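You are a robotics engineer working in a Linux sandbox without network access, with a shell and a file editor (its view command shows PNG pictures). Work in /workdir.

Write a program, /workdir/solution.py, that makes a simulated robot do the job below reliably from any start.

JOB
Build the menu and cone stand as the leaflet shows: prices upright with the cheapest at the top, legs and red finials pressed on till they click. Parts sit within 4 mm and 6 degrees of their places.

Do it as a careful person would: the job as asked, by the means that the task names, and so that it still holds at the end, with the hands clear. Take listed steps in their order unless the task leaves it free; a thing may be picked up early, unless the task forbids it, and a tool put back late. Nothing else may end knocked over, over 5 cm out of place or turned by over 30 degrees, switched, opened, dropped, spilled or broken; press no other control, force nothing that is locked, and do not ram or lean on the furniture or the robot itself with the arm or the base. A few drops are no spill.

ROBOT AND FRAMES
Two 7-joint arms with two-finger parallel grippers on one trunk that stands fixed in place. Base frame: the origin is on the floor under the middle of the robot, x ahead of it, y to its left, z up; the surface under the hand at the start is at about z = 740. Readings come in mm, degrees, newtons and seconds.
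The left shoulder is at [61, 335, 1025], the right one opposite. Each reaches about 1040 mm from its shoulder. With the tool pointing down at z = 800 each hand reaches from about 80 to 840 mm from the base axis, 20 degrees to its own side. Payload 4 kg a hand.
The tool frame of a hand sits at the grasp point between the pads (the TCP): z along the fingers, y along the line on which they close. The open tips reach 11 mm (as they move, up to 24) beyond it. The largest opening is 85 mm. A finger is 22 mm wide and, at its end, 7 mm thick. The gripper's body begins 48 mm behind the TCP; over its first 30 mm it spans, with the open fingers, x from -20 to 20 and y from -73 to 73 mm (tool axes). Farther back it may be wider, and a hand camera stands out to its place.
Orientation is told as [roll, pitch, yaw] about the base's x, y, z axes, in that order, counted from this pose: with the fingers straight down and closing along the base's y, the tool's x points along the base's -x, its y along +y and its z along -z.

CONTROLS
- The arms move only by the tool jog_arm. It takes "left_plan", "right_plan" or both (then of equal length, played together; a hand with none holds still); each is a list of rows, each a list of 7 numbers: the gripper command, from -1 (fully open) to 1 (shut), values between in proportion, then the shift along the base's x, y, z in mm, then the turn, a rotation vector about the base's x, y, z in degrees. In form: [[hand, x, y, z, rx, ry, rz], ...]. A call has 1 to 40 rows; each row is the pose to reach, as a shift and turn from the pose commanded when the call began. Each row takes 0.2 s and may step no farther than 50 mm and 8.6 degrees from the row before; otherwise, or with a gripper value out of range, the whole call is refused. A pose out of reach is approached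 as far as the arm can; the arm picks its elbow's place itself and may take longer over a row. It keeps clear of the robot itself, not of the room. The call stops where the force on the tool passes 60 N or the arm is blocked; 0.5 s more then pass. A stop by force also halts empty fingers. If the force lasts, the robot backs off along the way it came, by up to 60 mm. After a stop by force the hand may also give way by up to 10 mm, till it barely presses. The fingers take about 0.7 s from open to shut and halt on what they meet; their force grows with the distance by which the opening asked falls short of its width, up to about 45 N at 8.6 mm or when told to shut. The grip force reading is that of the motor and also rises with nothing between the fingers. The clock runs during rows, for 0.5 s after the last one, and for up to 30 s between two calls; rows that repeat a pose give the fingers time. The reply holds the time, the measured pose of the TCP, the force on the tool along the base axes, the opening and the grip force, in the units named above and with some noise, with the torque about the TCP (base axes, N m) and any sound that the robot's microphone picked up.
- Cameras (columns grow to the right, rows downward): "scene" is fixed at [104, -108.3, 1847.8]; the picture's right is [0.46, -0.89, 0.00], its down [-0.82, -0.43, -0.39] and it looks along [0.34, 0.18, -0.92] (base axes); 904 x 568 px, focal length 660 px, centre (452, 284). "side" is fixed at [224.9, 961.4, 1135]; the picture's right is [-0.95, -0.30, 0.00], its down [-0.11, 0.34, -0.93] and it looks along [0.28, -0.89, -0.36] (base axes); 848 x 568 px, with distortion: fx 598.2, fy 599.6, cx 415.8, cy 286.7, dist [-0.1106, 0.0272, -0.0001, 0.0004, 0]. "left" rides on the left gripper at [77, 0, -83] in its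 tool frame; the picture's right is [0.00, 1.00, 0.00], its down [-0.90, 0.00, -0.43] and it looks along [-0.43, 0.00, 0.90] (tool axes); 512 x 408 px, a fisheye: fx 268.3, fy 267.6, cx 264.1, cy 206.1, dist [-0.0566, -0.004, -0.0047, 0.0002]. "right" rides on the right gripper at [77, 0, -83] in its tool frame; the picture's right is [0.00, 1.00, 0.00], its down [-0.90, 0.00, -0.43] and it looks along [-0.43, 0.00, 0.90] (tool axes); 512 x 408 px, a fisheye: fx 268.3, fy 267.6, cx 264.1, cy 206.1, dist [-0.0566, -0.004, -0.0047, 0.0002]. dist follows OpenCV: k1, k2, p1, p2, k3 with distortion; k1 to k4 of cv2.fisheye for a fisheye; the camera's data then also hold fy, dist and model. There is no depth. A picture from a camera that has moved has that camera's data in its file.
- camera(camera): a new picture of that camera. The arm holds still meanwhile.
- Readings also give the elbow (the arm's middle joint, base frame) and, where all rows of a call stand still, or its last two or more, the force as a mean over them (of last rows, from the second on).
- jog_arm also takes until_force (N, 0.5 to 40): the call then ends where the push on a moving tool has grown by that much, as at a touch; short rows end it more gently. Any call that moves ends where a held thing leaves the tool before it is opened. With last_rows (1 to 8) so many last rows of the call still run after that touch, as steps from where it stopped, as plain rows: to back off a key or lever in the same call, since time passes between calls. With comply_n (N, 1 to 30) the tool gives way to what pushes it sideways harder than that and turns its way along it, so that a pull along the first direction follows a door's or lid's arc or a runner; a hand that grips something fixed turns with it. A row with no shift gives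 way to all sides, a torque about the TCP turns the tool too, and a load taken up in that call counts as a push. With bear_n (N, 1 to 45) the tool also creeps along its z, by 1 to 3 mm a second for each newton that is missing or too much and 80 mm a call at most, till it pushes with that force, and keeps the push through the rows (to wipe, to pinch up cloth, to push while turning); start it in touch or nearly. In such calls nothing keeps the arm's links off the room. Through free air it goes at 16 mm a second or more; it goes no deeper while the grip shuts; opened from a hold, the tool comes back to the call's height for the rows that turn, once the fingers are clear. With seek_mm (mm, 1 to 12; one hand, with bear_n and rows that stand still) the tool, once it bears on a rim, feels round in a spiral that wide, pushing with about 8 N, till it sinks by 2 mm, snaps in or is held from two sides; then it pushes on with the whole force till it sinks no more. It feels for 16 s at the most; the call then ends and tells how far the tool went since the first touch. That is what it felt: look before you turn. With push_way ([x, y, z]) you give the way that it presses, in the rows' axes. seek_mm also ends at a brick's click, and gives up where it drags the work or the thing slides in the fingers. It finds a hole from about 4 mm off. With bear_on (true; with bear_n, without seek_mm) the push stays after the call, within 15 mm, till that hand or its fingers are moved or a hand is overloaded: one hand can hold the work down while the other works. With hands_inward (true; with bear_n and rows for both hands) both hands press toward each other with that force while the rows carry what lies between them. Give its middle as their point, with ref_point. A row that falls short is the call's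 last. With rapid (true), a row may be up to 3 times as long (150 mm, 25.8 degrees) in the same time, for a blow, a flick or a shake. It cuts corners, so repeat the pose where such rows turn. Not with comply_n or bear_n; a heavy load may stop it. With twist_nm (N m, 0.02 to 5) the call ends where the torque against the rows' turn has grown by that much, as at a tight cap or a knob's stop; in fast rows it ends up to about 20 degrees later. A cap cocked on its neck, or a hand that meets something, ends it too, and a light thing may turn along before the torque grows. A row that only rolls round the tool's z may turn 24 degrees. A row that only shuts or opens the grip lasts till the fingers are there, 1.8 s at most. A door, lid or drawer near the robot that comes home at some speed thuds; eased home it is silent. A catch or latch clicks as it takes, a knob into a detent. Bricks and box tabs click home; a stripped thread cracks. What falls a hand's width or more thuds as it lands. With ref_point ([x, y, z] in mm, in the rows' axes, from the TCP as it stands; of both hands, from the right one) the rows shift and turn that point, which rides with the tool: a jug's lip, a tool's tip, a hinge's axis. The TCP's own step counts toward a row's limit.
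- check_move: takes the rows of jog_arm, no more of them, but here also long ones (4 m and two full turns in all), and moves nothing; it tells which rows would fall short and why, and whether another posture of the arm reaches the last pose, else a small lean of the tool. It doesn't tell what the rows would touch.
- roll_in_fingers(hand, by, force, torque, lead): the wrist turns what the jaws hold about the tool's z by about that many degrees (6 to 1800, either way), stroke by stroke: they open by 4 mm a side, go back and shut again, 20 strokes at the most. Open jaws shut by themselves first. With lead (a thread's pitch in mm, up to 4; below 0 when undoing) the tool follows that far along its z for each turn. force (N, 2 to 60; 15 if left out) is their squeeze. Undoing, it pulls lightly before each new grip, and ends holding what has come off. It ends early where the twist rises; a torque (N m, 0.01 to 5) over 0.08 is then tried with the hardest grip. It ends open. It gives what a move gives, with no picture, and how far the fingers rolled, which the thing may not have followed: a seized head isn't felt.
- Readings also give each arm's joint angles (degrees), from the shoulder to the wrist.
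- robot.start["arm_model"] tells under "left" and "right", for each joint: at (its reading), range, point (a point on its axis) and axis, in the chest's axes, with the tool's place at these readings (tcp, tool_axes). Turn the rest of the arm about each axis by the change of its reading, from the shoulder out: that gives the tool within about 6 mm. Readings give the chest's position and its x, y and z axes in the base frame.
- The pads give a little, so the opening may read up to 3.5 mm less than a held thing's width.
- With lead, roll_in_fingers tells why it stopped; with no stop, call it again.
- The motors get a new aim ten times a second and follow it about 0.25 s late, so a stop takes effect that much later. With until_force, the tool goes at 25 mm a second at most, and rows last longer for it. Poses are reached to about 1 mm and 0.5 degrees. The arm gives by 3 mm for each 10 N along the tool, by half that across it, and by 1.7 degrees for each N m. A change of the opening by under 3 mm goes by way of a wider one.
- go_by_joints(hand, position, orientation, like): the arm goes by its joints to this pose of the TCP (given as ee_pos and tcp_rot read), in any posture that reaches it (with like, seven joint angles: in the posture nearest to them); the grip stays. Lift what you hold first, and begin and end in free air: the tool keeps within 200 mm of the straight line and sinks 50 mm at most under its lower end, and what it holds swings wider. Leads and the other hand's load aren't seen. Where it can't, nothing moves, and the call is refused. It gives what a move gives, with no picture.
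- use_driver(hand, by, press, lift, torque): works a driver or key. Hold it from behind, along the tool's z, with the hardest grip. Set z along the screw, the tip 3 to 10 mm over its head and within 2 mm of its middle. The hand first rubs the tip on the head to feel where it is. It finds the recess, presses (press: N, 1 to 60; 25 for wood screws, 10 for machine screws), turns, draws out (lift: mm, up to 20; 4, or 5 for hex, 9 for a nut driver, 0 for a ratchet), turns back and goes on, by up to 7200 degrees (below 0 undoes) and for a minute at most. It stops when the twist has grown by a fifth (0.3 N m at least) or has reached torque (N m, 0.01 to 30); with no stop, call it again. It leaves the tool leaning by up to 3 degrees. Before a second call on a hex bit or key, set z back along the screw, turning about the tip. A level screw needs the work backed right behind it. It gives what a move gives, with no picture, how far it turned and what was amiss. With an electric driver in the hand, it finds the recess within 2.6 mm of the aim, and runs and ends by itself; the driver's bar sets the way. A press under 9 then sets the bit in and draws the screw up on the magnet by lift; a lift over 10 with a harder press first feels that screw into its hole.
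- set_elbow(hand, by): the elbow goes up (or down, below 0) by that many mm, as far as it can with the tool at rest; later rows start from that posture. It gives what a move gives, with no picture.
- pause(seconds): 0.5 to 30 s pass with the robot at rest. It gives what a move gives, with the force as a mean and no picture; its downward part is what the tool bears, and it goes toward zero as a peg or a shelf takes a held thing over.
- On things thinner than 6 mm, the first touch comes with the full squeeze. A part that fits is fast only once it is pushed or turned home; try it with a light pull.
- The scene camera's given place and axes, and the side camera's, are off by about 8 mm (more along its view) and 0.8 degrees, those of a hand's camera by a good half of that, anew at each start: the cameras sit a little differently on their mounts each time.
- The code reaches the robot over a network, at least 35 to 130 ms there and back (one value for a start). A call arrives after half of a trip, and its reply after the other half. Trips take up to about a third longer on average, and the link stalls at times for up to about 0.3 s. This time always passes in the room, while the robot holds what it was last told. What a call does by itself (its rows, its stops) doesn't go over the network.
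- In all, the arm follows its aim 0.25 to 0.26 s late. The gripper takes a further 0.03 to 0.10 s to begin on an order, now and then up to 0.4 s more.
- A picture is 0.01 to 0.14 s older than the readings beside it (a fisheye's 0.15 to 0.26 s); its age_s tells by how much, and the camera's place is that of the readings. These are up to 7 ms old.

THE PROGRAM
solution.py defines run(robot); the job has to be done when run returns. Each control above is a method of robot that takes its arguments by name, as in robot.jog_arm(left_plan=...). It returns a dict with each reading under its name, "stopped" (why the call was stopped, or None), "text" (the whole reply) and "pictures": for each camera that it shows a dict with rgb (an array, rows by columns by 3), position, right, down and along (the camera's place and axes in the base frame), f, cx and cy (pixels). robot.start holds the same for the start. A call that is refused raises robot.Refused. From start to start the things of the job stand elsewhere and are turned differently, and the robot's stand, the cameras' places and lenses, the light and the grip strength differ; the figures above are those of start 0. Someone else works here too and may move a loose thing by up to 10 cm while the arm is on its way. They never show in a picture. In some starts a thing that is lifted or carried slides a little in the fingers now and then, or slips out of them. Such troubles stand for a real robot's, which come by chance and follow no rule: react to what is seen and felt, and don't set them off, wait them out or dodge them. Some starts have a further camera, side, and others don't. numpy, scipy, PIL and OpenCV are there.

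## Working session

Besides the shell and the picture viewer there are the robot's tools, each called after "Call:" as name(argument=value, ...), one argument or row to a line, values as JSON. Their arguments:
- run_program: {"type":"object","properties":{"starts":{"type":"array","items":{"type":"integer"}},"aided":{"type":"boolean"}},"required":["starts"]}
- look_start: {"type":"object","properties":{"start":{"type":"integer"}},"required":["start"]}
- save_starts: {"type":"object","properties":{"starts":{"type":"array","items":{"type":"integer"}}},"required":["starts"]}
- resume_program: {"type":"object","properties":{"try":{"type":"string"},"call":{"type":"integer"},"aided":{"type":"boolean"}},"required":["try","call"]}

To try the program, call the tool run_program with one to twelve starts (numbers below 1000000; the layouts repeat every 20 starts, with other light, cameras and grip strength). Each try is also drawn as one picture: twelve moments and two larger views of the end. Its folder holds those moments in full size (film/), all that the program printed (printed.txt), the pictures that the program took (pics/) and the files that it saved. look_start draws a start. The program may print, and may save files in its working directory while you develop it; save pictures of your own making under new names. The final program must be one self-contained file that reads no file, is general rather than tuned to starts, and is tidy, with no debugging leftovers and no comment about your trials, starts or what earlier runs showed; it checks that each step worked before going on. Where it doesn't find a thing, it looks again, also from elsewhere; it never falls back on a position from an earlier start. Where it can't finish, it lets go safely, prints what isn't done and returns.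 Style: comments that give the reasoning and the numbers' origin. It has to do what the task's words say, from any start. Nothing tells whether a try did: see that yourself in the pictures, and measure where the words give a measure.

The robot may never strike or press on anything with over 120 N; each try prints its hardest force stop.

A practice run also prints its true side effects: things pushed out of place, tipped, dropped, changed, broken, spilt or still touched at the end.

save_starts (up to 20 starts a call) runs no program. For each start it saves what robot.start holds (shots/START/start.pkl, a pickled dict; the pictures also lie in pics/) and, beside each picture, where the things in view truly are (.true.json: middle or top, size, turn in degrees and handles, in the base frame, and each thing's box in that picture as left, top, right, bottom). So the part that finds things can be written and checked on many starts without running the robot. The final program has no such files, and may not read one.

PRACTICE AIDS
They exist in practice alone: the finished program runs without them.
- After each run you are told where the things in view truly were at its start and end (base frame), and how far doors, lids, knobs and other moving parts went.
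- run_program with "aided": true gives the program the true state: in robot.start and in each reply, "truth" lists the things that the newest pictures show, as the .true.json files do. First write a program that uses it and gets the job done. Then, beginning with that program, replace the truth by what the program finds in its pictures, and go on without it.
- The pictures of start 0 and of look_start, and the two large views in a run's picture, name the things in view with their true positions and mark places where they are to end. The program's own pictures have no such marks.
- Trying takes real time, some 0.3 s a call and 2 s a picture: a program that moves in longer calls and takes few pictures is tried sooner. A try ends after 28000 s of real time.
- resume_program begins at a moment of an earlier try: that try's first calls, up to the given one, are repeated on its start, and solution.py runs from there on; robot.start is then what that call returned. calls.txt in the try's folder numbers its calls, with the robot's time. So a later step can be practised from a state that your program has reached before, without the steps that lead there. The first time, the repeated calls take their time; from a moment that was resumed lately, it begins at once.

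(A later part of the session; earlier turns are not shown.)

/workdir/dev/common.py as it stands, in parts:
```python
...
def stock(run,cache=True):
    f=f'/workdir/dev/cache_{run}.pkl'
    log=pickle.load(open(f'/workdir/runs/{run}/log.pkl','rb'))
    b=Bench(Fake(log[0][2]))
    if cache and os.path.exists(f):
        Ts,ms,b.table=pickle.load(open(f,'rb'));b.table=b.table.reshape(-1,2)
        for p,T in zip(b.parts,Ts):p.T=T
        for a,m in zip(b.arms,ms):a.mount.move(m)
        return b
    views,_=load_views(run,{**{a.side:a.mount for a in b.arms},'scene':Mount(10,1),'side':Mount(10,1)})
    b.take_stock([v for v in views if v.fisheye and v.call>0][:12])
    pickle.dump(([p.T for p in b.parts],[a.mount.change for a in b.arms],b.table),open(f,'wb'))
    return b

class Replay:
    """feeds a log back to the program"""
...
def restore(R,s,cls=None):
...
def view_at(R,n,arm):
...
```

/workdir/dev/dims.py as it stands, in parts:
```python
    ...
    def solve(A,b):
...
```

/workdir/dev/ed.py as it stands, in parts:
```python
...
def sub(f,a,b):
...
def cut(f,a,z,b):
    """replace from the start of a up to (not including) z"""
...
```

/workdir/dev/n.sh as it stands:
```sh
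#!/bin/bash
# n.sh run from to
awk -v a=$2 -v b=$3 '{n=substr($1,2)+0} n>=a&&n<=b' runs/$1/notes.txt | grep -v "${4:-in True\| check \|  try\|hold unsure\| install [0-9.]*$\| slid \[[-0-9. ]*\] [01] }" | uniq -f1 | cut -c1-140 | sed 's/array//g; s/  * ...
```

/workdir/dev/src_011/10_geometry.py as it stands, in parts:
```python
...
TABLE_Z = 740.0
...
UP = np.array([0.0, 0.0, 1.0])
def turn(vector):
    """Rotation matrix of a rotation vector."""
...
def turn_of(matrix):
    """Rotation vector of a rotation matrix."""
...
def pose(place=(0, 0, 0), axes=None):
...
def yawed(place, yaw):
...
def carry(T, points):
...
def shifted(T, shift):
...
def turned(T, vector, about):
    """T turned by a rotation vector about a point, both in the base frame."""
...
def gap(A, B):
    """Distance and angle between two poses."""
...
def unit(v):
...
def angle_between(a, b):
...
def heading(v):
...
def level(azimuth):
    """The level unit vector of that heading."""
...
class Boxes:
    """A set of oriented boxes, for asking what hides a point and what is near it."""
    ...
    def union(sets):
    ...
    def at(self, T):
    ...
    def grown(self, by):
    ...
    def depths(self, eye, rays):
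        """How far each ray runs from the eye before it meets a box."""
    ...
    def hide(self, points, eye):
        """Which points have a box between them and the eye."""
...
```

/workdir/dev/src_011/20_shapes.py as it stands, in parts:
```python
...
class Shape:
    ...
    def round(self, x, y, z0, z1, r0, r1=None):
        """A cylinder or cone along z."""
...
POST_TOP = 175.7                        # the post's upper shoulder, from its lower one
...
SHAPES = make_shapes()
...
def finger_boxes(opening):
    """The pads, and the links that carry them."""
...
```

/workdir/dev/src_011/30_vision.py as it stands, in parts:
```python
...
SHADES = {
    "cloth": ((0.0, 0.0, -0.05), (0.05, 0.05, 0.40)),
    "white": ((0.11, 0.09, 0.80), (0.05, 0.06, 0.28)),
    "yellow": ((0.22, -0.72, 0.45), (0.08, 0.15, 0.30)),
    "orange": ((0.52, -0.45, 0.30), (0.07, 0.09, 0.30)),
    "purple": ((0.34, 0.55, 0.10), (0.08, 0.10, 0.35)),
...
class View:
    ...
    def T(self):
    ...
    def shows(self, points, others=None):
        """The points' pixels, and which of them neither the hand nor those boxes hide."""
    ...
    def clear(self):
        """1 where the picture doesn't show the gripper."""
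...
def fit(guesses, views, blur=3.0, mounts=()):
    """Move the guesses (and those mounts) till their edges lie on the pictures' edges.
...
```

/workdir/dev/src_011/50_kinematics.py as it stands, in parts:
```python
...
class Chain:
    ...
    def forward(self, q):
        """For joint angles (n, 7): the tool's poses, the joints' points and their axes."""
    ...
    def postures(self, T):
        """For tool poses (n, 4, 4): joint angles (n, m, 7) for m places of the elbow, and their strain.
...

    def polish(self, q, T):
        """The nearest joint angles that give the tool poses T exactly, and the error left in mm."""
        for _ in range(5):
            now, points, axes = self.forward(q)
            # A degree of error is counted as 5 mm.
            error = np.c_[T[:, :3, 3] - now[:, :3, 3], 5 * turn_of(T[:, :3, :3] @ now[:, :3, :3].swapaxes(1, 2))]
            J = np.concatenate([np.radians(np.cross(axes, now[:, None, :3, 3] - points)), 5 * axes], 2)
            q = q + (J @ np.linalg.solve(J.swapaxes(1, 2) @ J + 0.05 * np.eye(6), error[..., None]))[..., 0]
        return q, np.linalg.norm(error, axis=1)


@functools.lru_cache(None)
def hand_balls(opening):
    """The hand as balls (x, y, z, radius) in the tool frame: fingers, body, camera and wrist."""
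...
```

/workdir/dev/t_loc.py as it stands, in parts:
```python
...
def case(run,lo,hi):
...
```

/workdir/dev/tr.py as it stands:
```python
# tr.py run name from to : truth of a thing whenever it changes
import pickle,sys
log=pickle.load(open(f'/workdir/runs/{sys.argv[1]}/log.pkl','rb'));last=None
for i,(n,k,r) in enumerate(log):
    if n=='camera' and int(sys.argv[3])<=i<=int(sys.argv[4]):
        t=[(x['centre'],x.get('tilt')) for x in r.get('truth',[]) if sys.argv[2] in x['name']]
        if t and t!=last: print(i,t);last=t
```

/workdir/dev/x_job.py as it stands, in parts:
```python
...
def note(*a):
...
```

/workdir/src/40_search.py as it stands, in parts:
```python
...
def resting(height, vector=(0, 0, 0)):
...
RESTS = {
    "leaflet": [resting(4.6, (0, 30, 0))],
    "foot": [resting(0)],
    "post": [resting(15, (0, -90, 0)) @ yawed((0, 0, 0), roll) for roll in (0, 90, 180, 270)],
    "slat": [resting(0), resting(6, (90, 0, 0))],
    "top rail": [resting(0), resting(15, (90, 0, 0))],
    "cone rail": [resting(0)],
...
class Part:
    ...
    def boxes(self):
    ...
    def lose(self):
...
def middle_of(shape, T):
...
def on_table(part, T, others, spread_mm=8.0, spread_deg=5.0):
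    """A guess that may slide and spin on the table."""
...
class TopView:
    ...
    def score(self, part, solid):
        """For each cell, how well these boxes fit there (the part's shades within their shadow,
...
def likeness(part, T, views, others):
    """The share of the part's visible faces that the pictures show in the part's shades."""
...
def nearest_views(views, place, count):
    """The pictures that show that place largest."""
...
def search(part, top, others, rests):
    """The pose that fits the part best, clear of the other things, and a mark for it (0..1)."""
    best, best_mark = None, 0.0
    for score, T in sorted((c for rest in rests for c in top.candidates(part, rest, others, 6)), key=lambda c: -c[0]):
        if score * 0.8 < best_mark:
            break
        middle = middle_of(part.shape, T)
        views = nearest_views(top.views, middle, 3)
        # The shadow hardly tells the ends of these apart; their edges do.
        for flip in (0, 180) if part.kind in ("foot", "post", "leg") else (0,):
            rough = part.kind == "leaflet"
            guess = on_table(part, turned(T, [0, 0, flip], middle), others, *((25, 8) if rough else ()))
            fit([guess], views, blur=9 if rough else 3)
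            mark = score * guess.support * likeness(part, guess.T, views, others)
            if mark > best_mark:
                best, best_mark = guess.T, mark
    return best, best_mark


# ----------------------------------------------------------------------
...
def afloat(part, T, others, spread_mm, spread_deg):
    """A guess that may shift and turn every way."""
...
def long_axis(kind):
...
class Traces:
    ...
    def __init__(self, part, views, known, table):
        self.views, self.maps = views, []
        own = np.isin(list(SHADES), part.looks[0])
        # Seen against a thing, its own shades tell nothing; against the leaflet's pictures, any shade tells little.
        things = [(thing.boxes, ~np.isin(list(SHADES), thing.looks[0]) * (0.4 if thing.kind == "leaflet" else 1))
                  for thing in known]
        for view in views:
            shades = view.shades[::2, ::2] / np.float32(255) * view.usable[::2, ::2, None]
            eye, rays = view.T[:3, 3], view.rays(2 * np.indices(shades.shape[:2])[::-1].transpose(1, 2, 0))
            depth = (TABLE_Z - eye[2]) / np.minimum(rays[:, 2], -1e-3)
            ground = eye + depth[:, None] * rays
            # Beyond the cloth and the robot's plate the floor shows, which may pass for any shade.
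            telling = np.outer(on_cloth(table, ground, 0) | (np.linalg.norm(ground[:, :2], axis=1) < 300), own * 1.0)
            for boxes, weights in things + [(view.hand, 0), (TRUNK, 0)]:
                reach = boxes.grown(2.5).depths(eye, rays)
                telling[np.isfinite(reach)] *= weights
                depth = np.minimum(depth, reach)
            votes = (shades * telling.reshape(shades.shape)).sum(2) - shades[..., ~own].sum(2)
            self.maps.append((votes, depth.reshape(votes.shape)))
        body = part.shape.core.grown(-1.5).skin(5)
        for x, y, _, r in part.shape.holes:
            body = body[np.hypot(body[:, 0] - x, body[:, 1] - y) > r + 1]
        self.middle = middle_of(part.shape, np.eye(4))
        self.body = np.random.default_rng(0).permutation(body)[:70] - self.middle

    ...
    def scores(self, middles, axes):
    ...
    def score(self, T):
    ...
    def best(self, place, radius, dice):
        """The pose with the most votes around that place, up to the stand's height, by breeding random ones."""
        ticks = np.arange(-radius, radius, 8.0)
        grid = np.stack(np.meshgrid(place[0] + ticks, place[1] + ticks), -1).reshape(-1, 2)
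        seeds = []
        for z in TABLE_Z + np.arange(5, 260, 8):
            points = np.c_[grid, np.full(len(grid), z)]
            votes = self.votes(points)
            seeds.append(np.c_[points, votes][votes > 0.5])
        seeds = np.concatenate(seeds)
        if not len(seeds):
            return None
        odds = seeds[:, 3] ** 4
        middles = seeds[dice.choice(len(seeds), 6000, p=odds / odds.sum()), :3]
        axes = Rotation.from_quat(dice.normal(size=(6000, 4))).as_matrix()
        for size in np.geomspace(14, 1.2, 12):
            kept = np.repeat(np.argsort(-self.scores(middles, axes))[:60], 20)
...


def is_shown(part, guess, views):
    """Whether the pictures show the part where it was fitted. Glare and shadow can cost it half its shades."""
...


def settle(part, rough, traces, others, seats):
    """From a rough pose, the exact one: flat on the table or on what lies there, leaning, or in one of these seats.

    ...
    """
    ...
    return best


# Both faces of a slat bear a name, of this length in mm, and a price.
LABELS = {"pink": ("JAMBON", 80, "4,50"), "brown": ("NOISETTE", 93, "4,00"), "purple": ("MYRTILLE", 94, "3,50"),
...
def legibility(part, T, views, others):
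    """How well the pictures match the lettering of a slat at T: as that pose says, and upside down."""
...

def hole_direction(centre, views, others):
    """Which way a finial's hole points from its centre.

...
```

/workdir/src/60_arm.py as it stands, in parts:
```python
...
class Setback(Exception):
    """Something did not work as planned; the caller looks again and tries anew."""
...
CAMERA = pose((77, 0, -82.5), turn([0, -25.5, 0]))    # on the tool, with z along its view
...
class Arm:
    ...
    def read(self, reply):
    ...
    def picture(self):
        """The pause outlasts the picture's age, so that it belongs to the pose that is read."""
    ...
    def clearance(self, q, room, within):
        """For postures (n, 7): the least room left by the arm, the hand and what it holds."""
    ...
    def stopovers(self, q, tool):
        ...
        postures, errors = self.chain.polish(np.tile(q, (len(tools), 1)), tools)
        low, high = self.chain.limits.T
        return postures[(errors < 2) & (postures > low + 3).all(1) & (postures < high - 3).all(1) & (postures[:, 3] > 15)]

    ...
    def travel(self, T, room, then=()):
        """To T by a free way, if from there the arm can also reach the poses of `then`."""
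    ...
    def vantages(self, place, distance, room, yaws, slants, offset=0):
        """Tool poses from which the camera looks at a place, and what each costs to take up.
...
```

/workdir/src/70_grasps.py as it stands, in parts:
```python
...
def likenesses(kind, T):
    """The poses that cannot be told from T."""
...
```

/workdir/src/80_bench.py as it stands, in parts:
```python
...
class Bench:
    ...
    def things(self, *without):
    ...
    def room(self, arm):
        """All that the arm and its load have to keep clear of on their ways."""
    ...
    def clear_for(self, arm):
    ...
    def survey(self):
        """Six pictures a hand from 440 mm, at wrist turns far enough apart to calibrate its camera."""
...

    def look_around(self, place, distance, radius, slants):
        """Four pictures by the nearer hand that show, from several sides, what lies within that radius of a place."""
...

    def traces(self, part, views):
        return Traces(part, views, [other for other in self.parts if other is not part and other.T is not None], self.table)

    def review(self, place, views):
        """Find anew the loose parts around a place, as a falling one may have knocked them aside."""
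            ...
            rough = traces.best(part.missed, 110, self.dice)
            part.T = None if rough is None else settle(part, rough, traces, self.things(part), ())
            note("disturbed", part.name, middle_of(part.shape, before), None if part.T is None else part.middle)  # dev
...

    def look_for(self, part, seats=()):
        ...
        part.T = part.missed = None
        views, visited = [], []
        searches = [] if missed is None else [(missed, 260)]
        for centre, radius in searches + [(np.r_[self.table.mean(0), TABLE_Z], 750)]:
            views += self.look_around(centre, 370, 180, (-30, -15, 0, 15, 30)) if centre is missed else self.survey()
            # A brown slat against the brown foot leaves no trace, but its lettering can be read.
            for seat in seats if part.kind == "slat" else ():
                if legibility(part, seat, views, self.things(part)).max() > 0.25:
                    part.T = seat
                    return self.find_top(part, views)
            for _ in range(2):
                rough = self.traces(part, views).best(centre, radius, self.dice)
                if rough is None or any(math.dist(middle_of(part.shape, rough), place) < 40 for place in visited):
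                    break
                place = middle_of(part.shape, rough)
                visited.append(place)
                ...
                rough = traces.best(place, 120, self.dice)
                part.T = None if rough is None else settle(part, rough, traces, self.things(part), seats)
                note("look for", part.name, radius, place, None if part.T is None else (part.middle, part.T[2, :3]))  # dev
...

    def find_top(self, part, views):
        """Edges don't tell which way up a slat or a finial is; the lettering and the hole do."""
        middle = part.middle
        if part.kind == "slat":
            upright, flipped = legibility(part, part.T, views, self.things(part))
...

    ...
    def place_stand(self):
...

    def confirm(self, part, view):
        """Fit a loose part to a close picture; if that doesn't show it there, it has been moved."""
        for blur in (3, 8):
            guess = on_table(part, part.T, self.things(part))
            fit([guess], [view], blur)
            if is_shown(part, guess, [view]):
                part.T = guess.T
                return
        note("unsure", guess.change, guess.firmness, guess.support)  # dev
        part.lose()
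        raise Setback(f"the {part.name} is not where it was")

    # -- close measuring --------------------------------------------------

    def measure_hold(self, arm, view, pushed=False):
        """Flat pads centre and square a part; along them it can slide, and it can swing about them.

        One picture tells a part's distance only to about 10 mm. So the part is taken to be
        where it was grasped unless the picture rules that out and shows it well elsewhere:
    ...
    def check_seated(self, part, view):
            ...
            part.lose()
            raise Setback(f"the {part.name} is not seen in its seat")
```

```bash
cd /workdir; export OMP_NUM_THREADS=1 OPENBLAS_NUM_THREADS=1; cp -r src dev/src_014; python3 - <<'E'
import sys;sys.path.insert(0,'dev')
from ed import *
cut('50_kinematics.py','    def polish(self, q, T):','        return q, np.linalg.norm(error','''    def polish(self, q, T):
        """The nearest joint angles that give the tool poses T exactly, and the error left in mm."""
        low, high = np.minimum(self.limits[:, 0] + 5, q), np.maximum(self.limits[:, 1] - 5, q)
        free = np.ones(q.shape, bool)       # a joint that comes to its end stays there and leaves the rest to the others
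        for _ in range(7):
            now, points, axes = self.forward(q)
            # A degree of error is counted as 5 mm.
            error = np.c_[T[:, :3, 3] - now[:, :3, 3], 5 * turn_of(T[:, :3, :3] @ now[:, :3, :3].swapaxes(1, 2))]
            J = np.concatenate([np.radians(np.cross(axes, now[:, None, :3, 3] - points)), 5 * axes], 2) * free[..., None]
            q = q + (J @ np.linalg.solve(J.swapaxes(1, 2) @ J + 0.05 * np.eye(6), error[..., None]))[..., 0]
            free &= (q >= low) & (q <= high)
            q = q.clip(low, high)
''')
sub('60_arm.py','''        low, high = self.chain.limits.T
        return postures[(errors < 2) & (postures > low + 3).all(1) & (postures < high - 3).all(1) & (postures[:, 3] > 15)]''','''        return postures[(errors < 2) & (postures[:, 3] > 15)]''')
sub('40_search.py','''"top rail": [resting(0), resting(15, (90, 0, 0))],''','''"top rail": [resting(0), resting(15, (90, 0, 0)), resting(18.2, (103.7, 0, 0))],''')
sub('40_search.py','''def hole_direction(centre''','''def groove_marks(T, views, others):
    """For the four sides of a post at T, from its +x on: how much darker their middles show than their margins.

    The groove is nearly as dark as the foot, along its side and as a notch in the post's top.
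    Returns those contrasts (0..1), and how many square mm of each side were seen, at 250 mm or nearer.
    """
    blocked = Boxes.union([others, SHAPES["post"].core.grown(-0.3).at(T)])
    stations = [(15, z, X, 7) for z in range(55, 170, 12)] + [(x, POST_TOP, Z, 3) for x in (10, 12)]
    sums, areas = np.zeros(4), np.full(4, 1e-6)
    for side, view, (x, z, normal, length) in itertools.product(range(4), views, stations):
        face = T @ yawed((0, 0, 0), 90 * side)
        points = carry(face, [(x, y, z) for y in (-11, 0, 11)])
        sight = view.T[:3, 3] - points[1]
        facing = unit(sight) @ face[:3, :3] @ normal
        pixels, seen = view.shows(points, blocked)
        if facing > 0.25 and seen.all():
            left, middle, right = cv2.remap(view.tones[..., 0], *np.float32(pixels).T[:, None], cv2.INTER_LINEAR)[0]
            area = 14 * length * facing * min(1, 250 ** 2 / (sight @ sight))
            sums[side] += area * np.clip(1 - middle / min(left, right), 0, 1)
            areas[side] += area
    return sums / areas, areas


def hole_direction(centre''')
E
python3 dev/t_way.py | sed -n 17,24p; cat > dev/t_groove.py <<'E'
exec(open('/workdir/dev/common.py').read())
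for run in sys.argv[1:]:
    R=Replay(run);snaps=pickle.load(open(f'/workdir/runs/{run}/snaps.pkl','rb'));seen=set()
    for s in snaps:
        b,arm=restore(R,s)
        for i in (4,5):
            p=b.parts[i]
            if p.seat is not None and (i,p.seat.tobytes()) not in seen:
                seen.add((i,p.seat.tobytes()));c,a=groove_marks(p.T,[view_at(R,s['n'],arm)],b.things(p));print(run[-3:],s['n'],c,a.round().astype(int),end=' | ')
    print()
E
python3 dev/t_groove.py $(cd runs; ls -d 014* 011*) | sed 's/  */ /g'
```

```text
[[   1.     -0.      0.07  569.06]
 [   0.07    0.05   -1.   -202.07]
 [  -0.      1.      0.05  755.1 ]
 [   0.      0.      0.      1.  ]]
[[  -1.     -0.07    0.07  525.04]
 [  -0.08    0.99   -0.13 -230.76]
 [  -0.06   -0.14   -0.99  855.69]
 [   0.      0.      0.      1.  ]] (array([[ 49.47,  62.68,  -0.  ,  37.64,  -2.12,  71.26, 126.9 ]]), array([0.16]))
101 89 [0.64 0.03 0. 0. ] [683 38 0 38] | 101 123 [0.51 0.03 0. 0.1 ] [660 43 0 42] | 
102 88 [0.64 0. 0. 0. ] [626 0 0 0] | 102 124 [0.52 0. 0. 0.07] [697 37 0 37] | 
105 82 [0.5 0. 0. 0.09] [686 36 0 37] | 105 112 [0.66 0.05 0. 0. ] [653 40 0 40] | 
107 84 [0.74 0. 0. 0. ] [569 0 0 0] | 107 115 [0.61 0. 0. 0.1 ] [538 59 0 59] | 
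108 85 [0.66 0.01 0. 0. ] [687 38 0 38] | 108 114 [0.68 0.12 0. 0. ] [680 38 0 38] | 108 146 [0.69 0. 0. 0. ] [81 0 80 82] | 
110 88 [0.6 0.04 0. 0. ] [705 36 0 36] | 110 125 [0.5 0.05 0. 0.01] [680 38 0 38] | 
111 84 [0.63 0. 0. 0. ] [575 0 0 0] | 111 161 [0.56 0.01 0. 0.1 ] [692 37 0 37] | 
113 128 [0.64 0.01 0. 0. ] [653 42 0 43] | 113 159 [0.51 0.01 0. 0.1 ] [615 49 0 48] | 
114 89 [0.61 0.06 0. 0. ] [695 37 0 37] | 114 122 [0.49 0. 0. 0.04] [682 37 0 38] | 
116 84 [0.68 0.01 0. 0. ] [712 30 0 30] | 116 140 [0.42 0.1 0. 0. ] [527 34 0 34] | 
117 91 [0.6 0.04 0. 0. ] [678 39 0 39] | 117 123 [0.55 0. 0. 0.07] [683 37 0 37] | 
119 86 [0.64 0.22 0. 0. ] [681 38 0 38] | 119 119 [0.66 0.13 0. 0.04] [672 38 0 38] | 119 146 [0.33 0.04 0. 0. ] [ 37 684 37 0] | 
t60 141 [0.51 0. 0. 0.1 ] [697 34 0 34] | t60 199 [0.66 0.05 0. 0. ] [702 34 0 34] | 
t61 129 [0.6 0.01 0. 0.02] [678 38 0 38] | t61 157 [0.53 0.02 0. 0. ] [645 44 0 44] | 
t63 92 [0.62 0.01 0. 0. ] [714 34 0 34] | t63 122 [0.48 0. 0. 0.05] [689 37 0 37] | 
t64 100 [0.64 0. 0. 0. ] [686 40 0 40] | t64 132 [0.5 0.01 0. 0.07] [699 36 0 36] | 
t66 183 [0.59 0.01 0. 0. ] [629 49 0 49] | t66 215 [0.51 0. 0. 0.05] [700 37 0 37] | 
t68 86 [0.72 0. 0. 0.01] [693 37 0 37] | t68 119 [0.72 0.07 0. 0. ] [696 36 0 36] | t68 153 [0.71 0. 0. 0. ] [81 0 81 82] | 
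t69 87 [0.59 0. 0. 0. ] [686 38 0 38] | t69 123 [0.57 0. 0. 0.04] [657 41 0 41] | 
t72 137 [0.53 0. 0. 0.07] [661 43 0 43] | t72 340 [0. 0. 0.61 0. ] [ 34 597 34 0] | t72 374 [0.08 0. 0.67 0. ] [79 81 79 0] | 
t74 134 [0.64 0.07 0. 0. ] [626 45 0 45] | t74 169 [0.51 0. 0. 0.05] [676 37 0 37] | 
t75 87 [0.64 0.04 0. 0. ] [696 38 0 38] | t75 116 [0.05 0. 0. 0. ] [700 38 0 38] | t75 195 [0. 0. 0. 0.] [ 0 26 757 26] | 
t78 88 [0.55 0.01 0. 0.03] [672 37 0 38] | t78 122 [0.53 0.07 0. 0. ] [689 36 0 36] | 
t79 86 [0.66 0.22 0. 0. ] [680 38 0 38] | t79 112 [0.66 0.14 0. 0.01] [679 38 0 38] | t79 142 [0.51 0.04 0. 0. ] [ 39 670 40 0] | 
```

```bash
cd /workdir; export OMP_NUM_THREADS=1 OPENBLAS_NUM_THREADS=1; dev/n.sh 014_start75 85 200 '  try' ; python3 dev/tr.py 014_start75 post 90 200; python3 dev/pics.py 014_start75 5 0.6 100-116; python3 dev/t_way.py | sed -n 25,27p
```

```text
[87] check [ 1. 0.1 1.1 0. -0. -0.3] 0.56 0.69 0.43
[87] == post install 0.1
[101] hold unsure 0.25 0.66
[101] slid [-0.1 0.8 0.1 1. ] 1 0.25 0.66
[105] hold unsure 0.36 0.65
[105] slid [-0.1 0.9 0.2 1. ] 1 0.36 0.65
[108] hold unsure 0.31 0.68
[108] slid [-0.3 0.9 0.3 1. ] 1 0.31 0.68
[112] in True al 0.1 h 4.5 4.5 0 0 stand ['0.68'] [ 0.3 -0.3 -0.1]
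[116] check [ 0.6 0.8 -0. -1.1 0.1 0. ] 0.05 0.1 0.48
[116] SETBACK the post is not seen in its seat
[148] look for post 260 [ 529.1 -415.1 770.8] (([ 528.4, -416.7, 767. ]), ([-1. , -0. , 0.1]))
[148] == post install 0.2
[179] in False al 1.1 h 28.1 26.6 0 0 stand ['0.60'] [-0.2 0.2 0. ]
[191] in True al 0.4 h 2.0 2.0 0 0 stand ['0.61'] [-0.1 0.1 0. ]
[195] check [-1.3 -0.7 1.2 0. 0.4 0.3] 0.35 0.62 0.62
[195] == pink slat install 0.2
92 [([551.0, -83.0, 864.0], 0), ([412.0, -507.0, 755.0], 90)]
101 [([551.0, -83.0, 864.0], 0), ([414.0, -506.0, 845.0], 90)]
105 [([551.0, -83.0, 864.0], 0), ([555.0, -291.0, 940.0], 180)]
108 [([551.0, -83.0, 864.0], 0), ([558.0, -293.0, 897.0], 180)]
116 [([551.0, -83.0, 864.0], 0), ([529.0, -418.0, 766.0], 83)]
163 [([551.0, -83.0, 864.0], 0), ([528.0, -418.0, 856.0], 83)]
167 [([551.0, -83.0, 864.0], 0), ([560.0, -293.0, 942.0], 0)]
170 [([551.0, -83.0, 864.0], 0), ([558.0, -292.0, 900.0], 0)]
182 [([551.0, -83.0, 864.0], 0), ([558.0, -294.0, 945.0], 1)]
185 [([551.0, -83.0, 864.0], 0), ([558.0, -291.0, 901.0], 0)]
195 [([551.0, -83.0, 864.0], 0), ([559.0, -293.0, 864.0], 0)]
[4, 5, 6, 5, 5, 5, 6, 6, 6, 6, 4, 7, 7, 7]
[4, 4, 5, 5, 3, 4, 5, 5, 5, 5, 5, 6, 4, 5, 6, 3, 6, 4]
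[[  55.35   32.91   47.29  113.22  -36.5    48.8  -164.81]
```

View /workdir/dev/t.png

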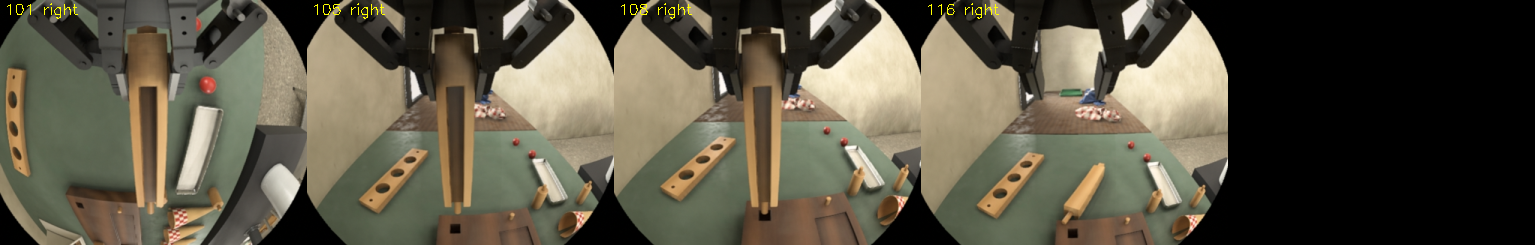

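```bash
cd /workdir; export OMP_NUM_THREADS=1 OPENBLAS_NUM_THREADS=1; cat > dev/t_flip.py <<'E'
exec(open('/workdir/dev/common.py').read())
for run in sys.argv[1:]:
    R=Replay(run);snaps=pickle.load(open(f'/workdir/runs/{run}/snaps.pkl','rb'));done=collections.Counter();out=[]
    for s in snaps[12:40]:
        b,arm=restore(R,s)
        for i in (4,5):
            p=b.parts[i]
            if p.T is None or p.seat is not None or arm.load or done[i]>1 or p.boxes.clearance(np.r_[arm.T[:3,3],0][None],200)[0]>110 or arm.opening>60: continue
            done[i]+=1;v=view_at(R,s['n'],arm);ev=[]
            for f in (0,180):
                g=on_table(p,turned(p.T,f*UP,p.middle),b.things(p));fit([g],[v],4);ev.append(g)
            out.append(f"{ev[0].evidence:.0f}/{ev[1].evidence:.0f} f{ev[0].firmness:.2f}/{ev[1].firmness:.2f}")
    print(run[-3:],' | '.join(out))
E
python3 dev/t_flip.py $(cd runs; ls -d 014* 011*)
```

```text
101 85/64 f0.79/0.12 | 98/92 f0.76/0.11 | 101/88 f0.76/0.10 | 114/114 f0.60/0.34
102 97/77 f0.72/0.46 | 121/68 f0.70/0.36 | 117/99 f0.79/0.35 | 141/100 f0.65/0.32
105 106/85 f0.83/0.48 | 95/97 f0.81/0.12 | 109/92 f0.79/0.14 | 118/125 f0.77/0.24
107 120/77 f0.75/0.30 | 103/85 f0.85/0.36 | 119/84 f0.85/0.12 | 130/115 f0.84/0.20
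108 91/69 f0.82/0.11 | 90/82 f0.74/0.17 | 105/85 f0.84/0.07 | 107/112 f0.73/0.07
110 92/86 f0.85/0.12 | 98/71 f0.82/0.12 | 120/122 f0.83/0.04 | 109/90 f0.83/0.08
111 110/93 f0.79/0.17 | 129/77 f0.77/0.31 | 136/122 f0.82/0.11 | 130/93 f0.64/0.12
113 100/76 f0.87/0.12 | 90/72 f0.82/0.23 | -56/-68 f0.01/0.01 | 99/75 f0.82/0.12
114 104/81 f0.83/0.13 | 113/100 f0.88/0.07 | 93/64 f0.81/0.12 | 101/90 f0.73/0.09
116 102/72 f0.85/0.35 | 120/104 f0.84/0.09 | 104/76 f0.74/0.33 | 113/90 f0.80/0.09
117 95/73 f0.82/0.12 | 126/106 f0.77/0.22 | 100/92 f0.78/0.09 | 107/81 f0.72/0.16
119 101/76 f0.88/0.13 | 100/88 f0.80/0.09 | 97/82 f0.84/0.43 | 94/69 f0.85/0.12
t60 105/77 f0.88/0.12 | 117/105 f0.84/0.09 | 132/125 f0.78/0.16 | 107/79 f0.88/0.12
t61 104/100 f0.75/0.08 | 105/79 f0.83/0.12 | 122/123 f0.71/0.37 | -50/-51 f0.04/0.03
t63 101/74 f0.85/0.13 | 45/9 f0.84/0.36 | 115/96 f0.84/0.08 | 104/74 f0.87/0.12
t64 92/70 f0.81/0.13 | 70/54 f0.75/0.37 | 99/79 f0.70/0.08 | 89/67 f0.78/0.12
t66 74/64 f0.81/0.46 | 108/76 f0.89/0.13 | 93/76 f0.80/0.35 | 118/90 f0.90/0.11
t68 82/53 f0.79/0.13 | 92/81 f0.77/0.15 | 108/85 f0.86/0.09 | 110/111 f0.75/0.32
t69 103/80 f0.88/0.13 | 144/115 f0.81/0.35 | 107/95 f0.82/0.07 | 105/82 f0.88/0.17
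t72 80/69 f0.82/0.38 | 75/50 f0.75/0.13 | 109/102 f0.81/0.35 | 114/98 f0.86/0.09
t74 107/84 f0.82/0.12 | 114/94 f0.81/0.07 | 106/70 f0.80/0.40 | 117/103 f0.81/0.08
t75 90/63 f0.86/0.12 | 106/91 f0.76/0.10 | 95/115 f0.26/0.76 | 63/111 f0.38/0.82
t78 117/90 f0.87/0.47 | 129/110 f0.85/0.08 | 91/78 f0.80/0.23 | 113/82 f0.73/0.33
t79 107/77 f0.92/0.12 | 115/102 f0.84/0.10 | 98/81 f0.89/0.44 | 103/76 f0.91/0.13
```

```bash
cd /workdir; export OMP_NUM_THREADS=1 OPENBLAS_NUM_THREADS=1; cat > dev/t_case.py <<'E'
# t_case.py run:from-to:name:x,y,z ... : the close search on logged pictures
LIB=1
exec(open('/workdir/dev/t_loc.py').read())
for a in sys.argv[1:]:
    run,r,name,place=a.split(':');b,views,tr=case(run,*map(int,r.split('-')));place=np.array(place.split(','),float)
    p=next(p for p in b.parts if p.name==name and p.T is None);t0=time.time()
    b.review(place,views);traces=b.traces(p,views);rough=traces.best(place,120,b.dice)
    T=settle(p,rough,traces,b.things(p),())
    print(a,'rough',middle_of(p.shape,rough).round(),round(traces.score(rough),1),'->',None if T is None else (middle_of(p.shape,T).round(),T[2,:3],round(traces.score(T),1)),round(time.time()-t0),[(t['centre'],t['tilt']) for t in tr if name.split()[0] in t['name'] and math.dist(t['centre'],place)<90],flush=True)
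E
cat > dev/cases.txt <<'E'
014_start74:254-288:top_rail:449,225,768
014_start75:323-375:top_rail:329,-119,757
014_start60:689-723:cone:442,-33,893
014_start60:254-287:brown_slat:543,244,760
014_start69:483-519:leg:423,-54,760
014_start63:205-240:top_rail:469,141,771
014_start72:75-107:post:662,26,767
E
sed -i "s/run,r,name,place=a.split(':');/run,r,name,place=a.split(':');name=name.replace('_',' ');/" dev/t_case.py
python3 dev/t_case.py $(cat dev/cases.txt) | sed 's/array//g'; cat dev/t_fall2.py | head -60
```

```text
014_start74:254-288:top_rail:449,225,768 rough [446. 223. 768.] 4.8 -> None 5 [([467.0, 241.0, 752.0], 103)]
014_start75:323-375:top_rail:329,-119,757 rough [ 346. -102.  770.] 6.5 -> None 17 [([330.0, -120.0, 752.0], 103)]
014_start60:689-723:cone:442,-33,893 rough [473. -72. 848.] 3.0 -> None 4 [([463.0, -15.0, 855.0], 79)]
014_start60:254-287:brown_slat:543,244,760 rough [540. 250. 772.] 3.2 -> None 5 [([542.0, 236.0, 770.0], 11)]
014_start69:483-519:leg:423,-54,760 rough [427. -49. 744.] 2.9 -> None 8 []
014_start63:205-240:top_rail:469,141,771 rough [469. 142. 771.] 5.3 -> (([470., 141., 771.]), ([ 0.  , -0.69,  0.73]), 5.1) 7 [([470.0, 141.0, 770.0], 45)]
014_start72:75-107:post:662,26,767 rough [649.  26. 777.] 1.3 -> (([663.,  26., 767.]), ([ 0.04, -0.99, -0.14]), 0.9) 5 [([661.0, 20.0, 768.0], 98), ([663.0, 26.0, 768.0], 98)]
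# dry run of single steps from cluttered poses
LIB=True
exec(open('/workdir/dev/t_dry.py').read())
LOG=[]
def note(*a):
    if a[0] in('SETBACK','=='): LOG.append(' '.join(map(str,a[1:])))
def seat_until(b,name):
    for panel in leaflet_steps():
        if panel[0].name==name: return panel
        for st in panel:
            p=next(p for p in b.parts if p.name==st.name and p.step is None);p.step=st;p.seat=st.seat;p.T=b.foot.T@st.seat
_drag=Builder.drag
def drag(s,part,move):
    T=part.T;_drag(s,part,move);part._T=move.end.T@T;LOG.append(str(move.end.T[:2,3].round()))
Builder.drag=drag
def look_for(s,part,seats=()):
    T=part._T;part.missed=None
    n=len(s.look_around(middle_of(part.shape,T),370,180,(-30,-15,0,15,30))),len(s.look_around(middle_of(part.shape,T),240,90,(-42,-28,0,28,42)))
    LOG.append(str(n));part.T=T
Bench.look_for=look_for
def centred(p,T): return shifted(T,-middle_of(p.shape,T)*[1,1,0])
def cases(b,k):
    F=b.foot.T
    if k==0:   # slat flat on the foot in front of the posts
        panel=seat_until(b,'purple slat');p=next(p for p in b.parts if p.name=='purple slat');p.T=F@pose((0,SOCKET_Y-31,FOOT_TOP))@centred(p,RESTS['slat'][1])
    if k==1:   # posts side by side
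        panel=seat_until(b,'post');p,q=[p for p in b.parts if p.kind=='post'];p.T=b.spots_for(p,RESTS['post'][:1],150)[0];q.T=p.T@pose((0,33,10))
    if k==2:   # cones rolled together
        panel=seat_until(b,'cone');p,q,r=[p for p in b.parts if p.kind=='cone'];p.T=b.spots_for(p,RESTS['cone'][:1],150)[0];q.T=p.T@pose((0,58,0));r.step=1
    if k==3:   # slat against the foot
        panel=seat_until(b,'purple slat');p=next(p for p in b.parts if p.name=='purple slat');p.T=F@pose((0,-87,0))
    if k==4:   # finial against the foot
        panel=seat_until(b,'finial');p,q=[p for p in b.parts if p.kind=='finial'];p.T=F@pose((0,-93,0))@centred(p,RESTS['finial'][1]);q.step=1
    if k==5:   # leg lying in the recess
        panel=seat_until(b,'leg');p,q=[p for p in b.parts if p.kind=='leg'];p.T=F@pose((0,-42,30))@centred(p,RESTS['leg'][1]);q.step=1
    if k==6:   # cone on the cone rail
        panel=seat_until(b,'cone');p,q,r=[p for p in b.parts if p.kind=='cone'];p.T=F@pose((0,-42,99))@centred(p,RESTS['cone'][0]);q.step=r.step=1
    if k==7:   # cone mouth down
        panel=seat_until(b,'cone');p,q,r=[p for p in b.parts if p.kind=='cone'];p.T=b.spots_for(p,RESTS['cone'][1:],150)[0];q.step=r.step=1
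    return panel[:1]
for run in sys.argv[1:]:
  for k in map(int,os.environ.get('K','01234567')):
        b=dry(run);b.dice=np.random.default_rng(5);panel=cases(b,k);LOG.clear();t0=time.time()
        for a in b.arms:a.rise(max(0,1075-a.T[2,3]))
        ok=b.complete(panel);print(run[4:],k,ok,round(time.time()-t0),'|'.join(LOG).replace(panel[0].name,'')[:260],flush=True)
```

```bash
cd /workdir; export OMP_NUM_THREADS=1 OPENBLAS_NUM_THREADS=1; python3 - <<'E'
import sys;sys.path.insert(0,'dev')
from ed import *
cut('40_search.py','''        axes = Rotation.from_quat(dice.normal(size=(6000, 4))).as_matrix()''','def is_shown','''        return self.breed(middles, Rotation.from_quat(dice.normal(size=(6000, 4))).as_matrix(), 1, 60, dice)

    def best_lying(self, place, rest, dice):
        """The same near that place, among the poses that `rest` gives when it is slid and spun."""
        middles = np.c_[place[:2] + dice.uniform(-60, 60, (1500, 2)), np.full(1500, carry(rest, self.middle)[2])]
        axes = turn(dice.uniform(0, 360, (1500, 1)) * UP) @ rest[:3, :3]
        return self.breed(middles, axes, np.array([1, 1, 0, 0, 0, 1]), 8, dice)

    def breed(self, middles, axes, freedom, parents, dice):
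        for size in np.geomspace(14, 1.2, 12):
            kept = np.repeat(np.argsort(-self.scores(middles, axes))[:parents], 20)
            steps = size * freedom * dice.normal(size=(len(kept), 6)) * dice.random((len(kept), 1))
            middles, axes = middles[kept] + steps[:, :3], turn(steps[:, 3:]) @ axes[kept]
        i = self.scores(middles, axes).argmax()
        return pose(middles[i] - axes[i] @ self.middle, axes[i])


''')
cut('40_search.py','def settle(','# Both faces of a slat','''def settle(part, rough, traces, others, seats, dice):
    """From a rough pose, the exact one: flat on the table or on what lies there, leaning, or in one of these seats.

    Shades tell the middle and the long axis; which end is which, and which face is up, only the edges do.
    """
    middle, axis = middle_of(part.shape, rough), rough[:3, :3] @ long_axis(part.kind)
    below = [others.depths(middle + radius * level(yaw), -UP[None])[0] for radius in (0, 20, 40) for yaw in (0, 90, 180, 270)]
    floors = {TABLE_Z} | {round(middle[2] - depth) for depth in below if 3 < depth < 70}
    # A free pose always fits a little better than a flat one, so it has to be clearly better.
    tries = [(afloat(part, T, others, 3, 3), 1.0) for T in seats] + [(afloat(part, rough, others, 5, 8), 0.8)]
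    for rest in RESTS[part.kind]:
        for floor in floors:
            flat = traces.best_lying(middle, shifted(rest, floor * UP), dice)
            tries += [(on_table(part, turned(flat, yaw * UP, middle_of(part.shape, flat)), others), 1.0) for yaw in (0, 180)]
        for sign in (1, -1):
            flat = yawed((0, 0, 0), heading(sign * axis) - heading(rest[:3, :3] @ long_axis(part.kind))) @ rest
            flat_axis = flat[:3, :3] @ long_axis(part.kind)
            leaning = pose(axes=turn(unit(np.cross(flat_axis, sign * axis)) * angle_between(flat_axis, sign * axis))) @ flat
            tries.append((afloat(part, shifted(leaning, middle - middle_of(part.shape, leaning)), others, 5, 5), 0.8))
    views = nearest_views(traces.views, middle, 5)
    for _ in range(2):
        tries = [(guess, weight) for guess, weight in tries if traces.score(guess.T) > 0.25 * traces.score(rough)]
        marks = []
        for guess, weight in tries:
            fit([guess], views, 5)
            marks.append(is_shown(part, guess, views) * weight * guess.evidence * math.sqrt(guess.firmness)
                         * max(traces.score(guess.T), 0))
            note("  try", weight, middle_of(part.shape, guess.T), guess.T[2, :3], f"f{guess.firmness:.2f} s{guess.support:.2f} n{guess.count} v{traces.score(guess.T):.1f} m{marks[-1]:.0f}")  # dev
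        if max(marks, default=0) > 0:
            return tries[np.argmax(marks)][0].T
        # An end that lies on a thing of the part's own shade leaves its place along its length in doubt.
        best = sorted((guess for guess, _ in tries), key=lambda guess: -guess.support)[:3]
        tries = [(afloat(part, guess.T @ pose(along * long_axis(part.kind)), others, 5, 5), 1.0)
                 for guess in best for along in (-20, -10, 10, 20)]
    return None


''')
sub('40_search.py','''        own = np.isin(list(SHADES), part.looks[0])
''','''        # Lying on its side, the top rail shows the white letters of its sign.
        own = np.isin(list(SHADES), part.looks[0] + ["white"] * (part.kind == "top rail"))
''')
sub('80_bench.py','self.things(part), ())','self.things(part), (), self.dice)')
sub('80_bench.py','self.things(part), seats)','self.things(part), seats, self.dice)')
E
sed -i 's/b.things(p),())/b.things(p),(),b.dice)/' dev/t_case.py
python3 dev/t_case.py $(cat dev/cases.txt) | sed 's/array//g'
```

```text
014_start74:254-288:top_rail:449,225,768 rough [461. 240. 751.] 6.7 -> (([468., 241., 752.]), ([-0.  ,  0.97, -0.24]), 6.5) 8 [([467.0, 241.0, 752.0], 103)]
014_start75:323-375:top_rail:329,-119,757 rough [ 329. -116.  753.] 9.4 -> (([ 330., -120.,  753.]), ([-0.01,  0.98, -0.21]), 9.2) 24 [([330.0, -120.0, 752.0], 103)]
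014_start60:689-723:cone:442,-33,893 rough [473. -72. 848.] 3.0 -> (([462., -15., 856.]), ([-0.98, -0.  ,  0.2 ]), 1.7) 6 [([463.0, -15.0, 855.0], 79)]
014_start60:254-287:brown_slat:543,244,760 rough [540. 250. 772.] 3.2 -> (([542., 237., 770.]), ([-0.2 , -0.03, -0.98]), 3.1) 10 [([542.0, 236.0, 770.0], 11)]
014_start69:483-519:leg:423,-54,760 rough [423. -52. 758.] 2.9 -> (([414., -49., 752.]), ([-1., -0., -0.]), 2.1) 11 []
014_start63:205-240:top_rail:469,141,771 rough [470. 140. 771.] 6.7 -> (([470., 141., 771.]), ([-0.  ,  0.69,  0.73]), 6.7) 8 [([470.0, 141.0, 770.0], 45)]
014_start72:75-107:post:662,26,767 rough [649.  26. 777.] 1.3 -> (([663.,  26., 767.]), ([ 0.04, -0.99, -0.14]), 0.9) 11 [([661.0, 20.0, 768.0], 98), ([663.0, 26.0, 768.0], 98)]
```

```bash
cd /workdir; export OMP_NUM_THREADS=1 OPENBLAS_NUM_THREADS=1; python3 - <<'E'
import sys;sys.path.insert(0,'dev')
from ed import *
cut('40_search.py','''        # The shadow hardly tells the ends of these apart''','''    return best, best_mark''','''        # The shadow hardly tells the ends of these apart; their edges do.
        flips = (0, 180) if part.kind in ("foot", "post", "leg") else (0,)
        rough = part.kind == "leaflet"
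        guesses = [on_table(part, turned(T, flip * UP, middle), others, *((25, 8) if rough else ())) for flip in flips]
        fit(guesses, views, blur=9 if rough else 3)
        guess = max(guesses, key=lambda guess: guess.support * guess.firmness ** 0.5)
        if len(flips) > 1 and score > .4: note("  flip", part.name, [f"s{g.support:.2f} f{g.firmness:.2f}" for g in guesses])  # dev
        mark = score * guess.support * likeness(part, guess.T, views, others)
        if mark > best_mark:
            best, best_mark = guess.T, mark
''')
cut('40_search.py','def groove_marks(','def hole_direction','''def groove_marks(T, views, others):
    """For the four sides of a post at T, from its +x on: above 0 if the pictures show the groove there, below if not.

    Along its side, and as a notch in the post's top, the groove shows a third to three quarters
    darker than its margins. A plain side is even to within a fifth.
    """
    blocked = Boxes.union([others, SHAPES["post"].core.grown(-0.3).at(T)])
    stations = [(15, z, X, 7) for z in range(55, 170, 12)] + [(x, POST_TOP, Z, 3) for x in (10, 12)]
    sums, areas = np.zeros(4), np.zeros(4)
    for side, view, (x, z, normal, length) in itertools.product(range(4), views, stations):
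        face = T @ yawed((0, 0, 0), 90 * side)
        points = carry(face, [(x, y, z) for y in (-11, 0, 11)])
        sight = view.T[:3, 3] - points[1]
        facing = unit(sight) @ face[:3, :3] @ normal
        pixels, seen = view.shows(points, blocked)
        if facing > 0.25 and seen.all():
            left, middle, right = cv2.remap(view.tones[..., 0], *np.float32(pixels).T[:, None], cv2.INTER_LINEAR)[0]
            area = 14 * length * facing * min(1, 250 ** 2 / (sight @ sight))
            sums[side] += area * (np.clip(1 - middle / (min(left, right) + 1), 0, 1) - 0.27)
            areas[side] += area
    return sums / (areas + 40)      # a glimpse of a few square mm tells little


''')
cut('80_bench.py','    def look_around(','    def traces(','''    def look_at(self, place, points, normals, distance, slants):
        """Four pictures by the nearer hand that show, from several sides, the faces through these points around a place."""
        arm = self.arms[int(place[1] < 0)]
        self.clear_for(arm)
        arm.asked = 85
        tools, cost = arm.vantages(place, distance, self.room(arm), range(0, 360, 30), slants, 14)
        cost += self.dice.random(len(cost))
        eyes = (tools @ CAMERA)[:, :3, 3]
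        things = self.things()
        seen = np.array([~Boxes.union([things, finger_boxes(85).at(tool)]).hide(points, eye)
                         * (2 * (unit(eye - points) * normals).sum(1)).clip(0, 1) for tool, eye in zip(tools, eyes)])
        wanted, views = np.ones(len(points)), []
        for _ in range(8):
            i = (cost - 12 * (seen @ wanted) / wanted.sum()).argmin()
            if len(views) == 4 or np.isinf(cost[i]):
                break
            cost += 3 * np.exp(-(np.linalg.norm(eyes - eyes[i], axis=1) / (0.45 * distance)) ** 2)
            cost[i] = np.inf
            try:
                arm.travel(tools[i], self.room(arm))
            except Setback:
                continue
            views.append(arm.picture())
            wanted *= 1 - 0.5 * seen[i]
        return views

    def look_around(self, place, distance, radius, slants):
        around = [share * radius * level(yaw) + height * UP for share in (0.3, 0.65, 1)
                  for yaw in range(0, 360, 30) for height in (8, 45)]
        return self.look_at(place, place + around, UP, distance, slants)

    def look_at_sides(self, part, T):
        """From 240 mm, at the long sides of a post or slat at T."""
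        middle, axis = middle_of(part.shape, T), long_axis(part.kind)
        sides = [(1, 0, 0), (-1, 0, 0), (0, 1, 0), (0, -1, 0)] if part.kind == "post" else [(0, 1, 0), (0, -1, 0)]
        normals = np.repeat(sides, 5, 0) @ T[:3, :3].T
        along = np.tile(np.linspace(-60, 60, 5), len(sides))[:, None] * (T[:3, :3] @ axis)
        return self.look_at(middle, middle + along + 16 * normals, normals, 240, (-50, -35, -20, 20, 35, 50))

''')
cut('80_bench.py','''        views, visited = [], []
''','''            for _ in range(2):
                rough = self.traces''','''        views, visited = [], []
        # A brown slat against the brown foot leaves no trace, but from close by its lettering can be read.
        for seat in seats if part.kind == "slat" and missed is not None else ():
            if math.dist(missed[:2], seat[:2, 3]) < 120:
                views += self.look_at_sides(part, seat)
                note("seat", legibility(part, seat, views, self.things(part)) * 10, likeness(part, seat, views, self.things(part)))  # dev
                if (legibility(part, seat, views, self.things(part)).max() > 0.35
                        and likeness(part, seat, views, self.things(part)) > 0.3):
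                    part.T = seat
                    return self.find_top(part, views)
        searches = [] if missed is None else [(missed, 260)]
        for centre, radius in searches + [(np.r_[self.table.mean(0), TABLE_Z], 750)]:
            views += self.look_around(centre, 370, 180, (-30, -15, 0, 15, 30)) if centre is missed else self.survey()
''')
sub('80_bench.py','''        """Edges don't tell which way up a slat or a finial is; the lettering and the hole do."""
        middle = part.middle
''','''        """Edges don't tell how a post, a slat or a finial has rolled; the groove, the lettering and the hole do."""
        middle = part.middle
        if part.kind == "post":
            marks = groove_marks(part.T, views, self.things(part))
            if marks.max() < 0.1:
                marks = groove_marks(part.T, views + self.look_at_sides(part, part.T), self.things(part))
            note("groove", marks * 10)  # dev
            part.T = part.T @ yawed((0, 0, 0), 90 * marks.argmax())
''')
cut('80_bench.py','    def confirm(','    # -- close measuring','''    def confirm(self, part, view):
        """Fit a loose part to a close picture; if that doesn't show it there, it has been moved."""
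        # End for end, a lying post fits along its sides as well, but its ends are only half as firm.
        flips = (0, 180) if part.kind == "post" and abs(part.T[2, 2]) < 0.3 else (0,)
        for blur in (3, 8):
            guesses = [on_table(part, turned(part.T, flip * UP, part.middle), self.things(part)) for flip in flips]
            fit(guesses, [view], blur)
            guess = guesses[guesses[-1].firmness > max(guesses[0].firmness + 0.2, 0.5)]
            if is_shown(part, guess, [view]):
                part.T = guess.T
                if guess is not guesses[0]:
                    raise Setback(f"the {part.name} lies the other way round")
                return
        note("unsure", guess.change, guess.firmness, guess.support)  # dev
        part.lose()
        raise Setback(f"the {part.name} is not where it was")

''')
sub('80_bench.py','''            raise Setback(f"the {part.name} is not seen in its seat")''','''            raise Setback(f"the {part.name} is not seen in its seat")
        if part.kind == "post":     # its tenon also fits back to front
            front, _, back, _ = groove_marks(part.T, [view], guess.others)
            note("groove", round(front, 2), round(back, 2))  # dev
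            if back > front + 0.15:
                part.seat, part.step = part.seat @ yawed((0, 0, 0), 180), None
                self.place_stand()
                raise Setback("the post's groove faces the other way")''')
E
cat > dev/t_flip0.py <<'E'
exec(open('/workdir/dev/common.py').read())
L=[]
def note(*a):
    if a[0]=='  flip' and a[1]!='leg': L.append(a[1][0]+' '+'/'.join(x.replace('0.','').replace(' ','') for x in a[2]))
for run in sys.argv[1:]:
    L.clear();b=stock(run,cache=False);snaps=pickle.load(open(f'/workdir/runs/{run}/snaps.pkl','rb'));old=[s for s in snaps if s['table'] is not None][0]['parts']
    diff=[(p.name,None if p.T is None else [round(x) for x in min(gap(l,o[1]) for o in old if o[0]==p.name and o[1] is not None for l in (likenesses(p.kind,p.T) if p.kind!='foot' else [p.T]))]) for p in b.parts[:1]+b.parts[2:]]
    print(run[-3:],*dict.fromkeys(L),[d for d in diff if d[1] is None or d[1][0]>3 or d[1][1]>9],flush=True);os.remove(f'/workdir/dev/cache_{run}.pkl')
E
(python3 dev/t_flip0.py $(cd runs; ls -d 014*) > /tmp/a.txt 2>&1 &  python3 dev/t_flip0.py $(cd runs; ls -d 011*) > /tmp/b.txt 2>&1; wait); cut -c1-200 /tmp/a.txt /tmp/b.txt
```

```text
t60 f s27f17/s46f43 p s70f47/s90f89 p s69f46/s86f82 []
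t61 f s30f27/s51f43 p s65f42/s80f59 p s67f45/s85f78 []
t63 f s30f22/s37f26 p s71f45/s90f87 p s66f47/s82f74 []
t64 f s24f20/s40f38 p s62f38/s81f71 p s62f33/s84f74 []
t66 f s13f07/s25f17 p s64f35/s85f69 p s66f43/s86f80 []
t68 f s22f17/s36f34 p s63f42/s80f78 p s66f42/s86f84 []
t69 f s21f15/s32f27 p s70f40/s92f86 p s70f44/s91f86 []
t72 f s21f15/s36f37 p s71f41/s91f78 p s69f42/s91f81 []
t74 f s24f17/s41f29 p s69f46/s87f83 p s63f42/s81f77 []
t75 f s22f20/s29f21 p s66f39/s86f76 p s69f41/s72f12 []
t78 f s20f17/s28f13 p s69f41/s85f73 p s71f46/s89f81 []
t79 f s35f27/s58f48 p s67f45/s86f80 p s70f50/s88f77 []
101 f s24f22/s38f41 p s55f27/s71f59 p s63f40/s80f72 []
102 f s23f18/s11f06 p s62f41/s79f71 p s67f45/s85f69 []
105 f s18f15/s34f26 p s70f40/s89f78 p s67f36/s86f72 []
107 f s27f25/s16f12 p s73f52/s90f77 p s67f38/s91f83 []
108 f s25f23/s32f30 p s62f40/s80f78 p s65f43/s86f78 []
110 f s26f23/s46f39 p s68f41/s88f80 p s71f48/s90f82 []
111 f s27f20/s38f30 p s66f42/s85f78 p s67f42/s88f77 []
113 f s30f24/s43f34 p s65f48/s78f67 p s66f46/s84f74 []
114 f s22f20/s36f34 p s72f49/s90f81 p s65f47/s83f81 []
116 f s19f16/s35f30 p s68f40/s84f70 p s63f45/s80f72 []
117 f s28f20/s29f31 p s71f46/s87f76 p s70f45/s89f79 []
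119 f s29f21/s47f37 p s64f43/s82f74 p s65f45/s83f73 []
```

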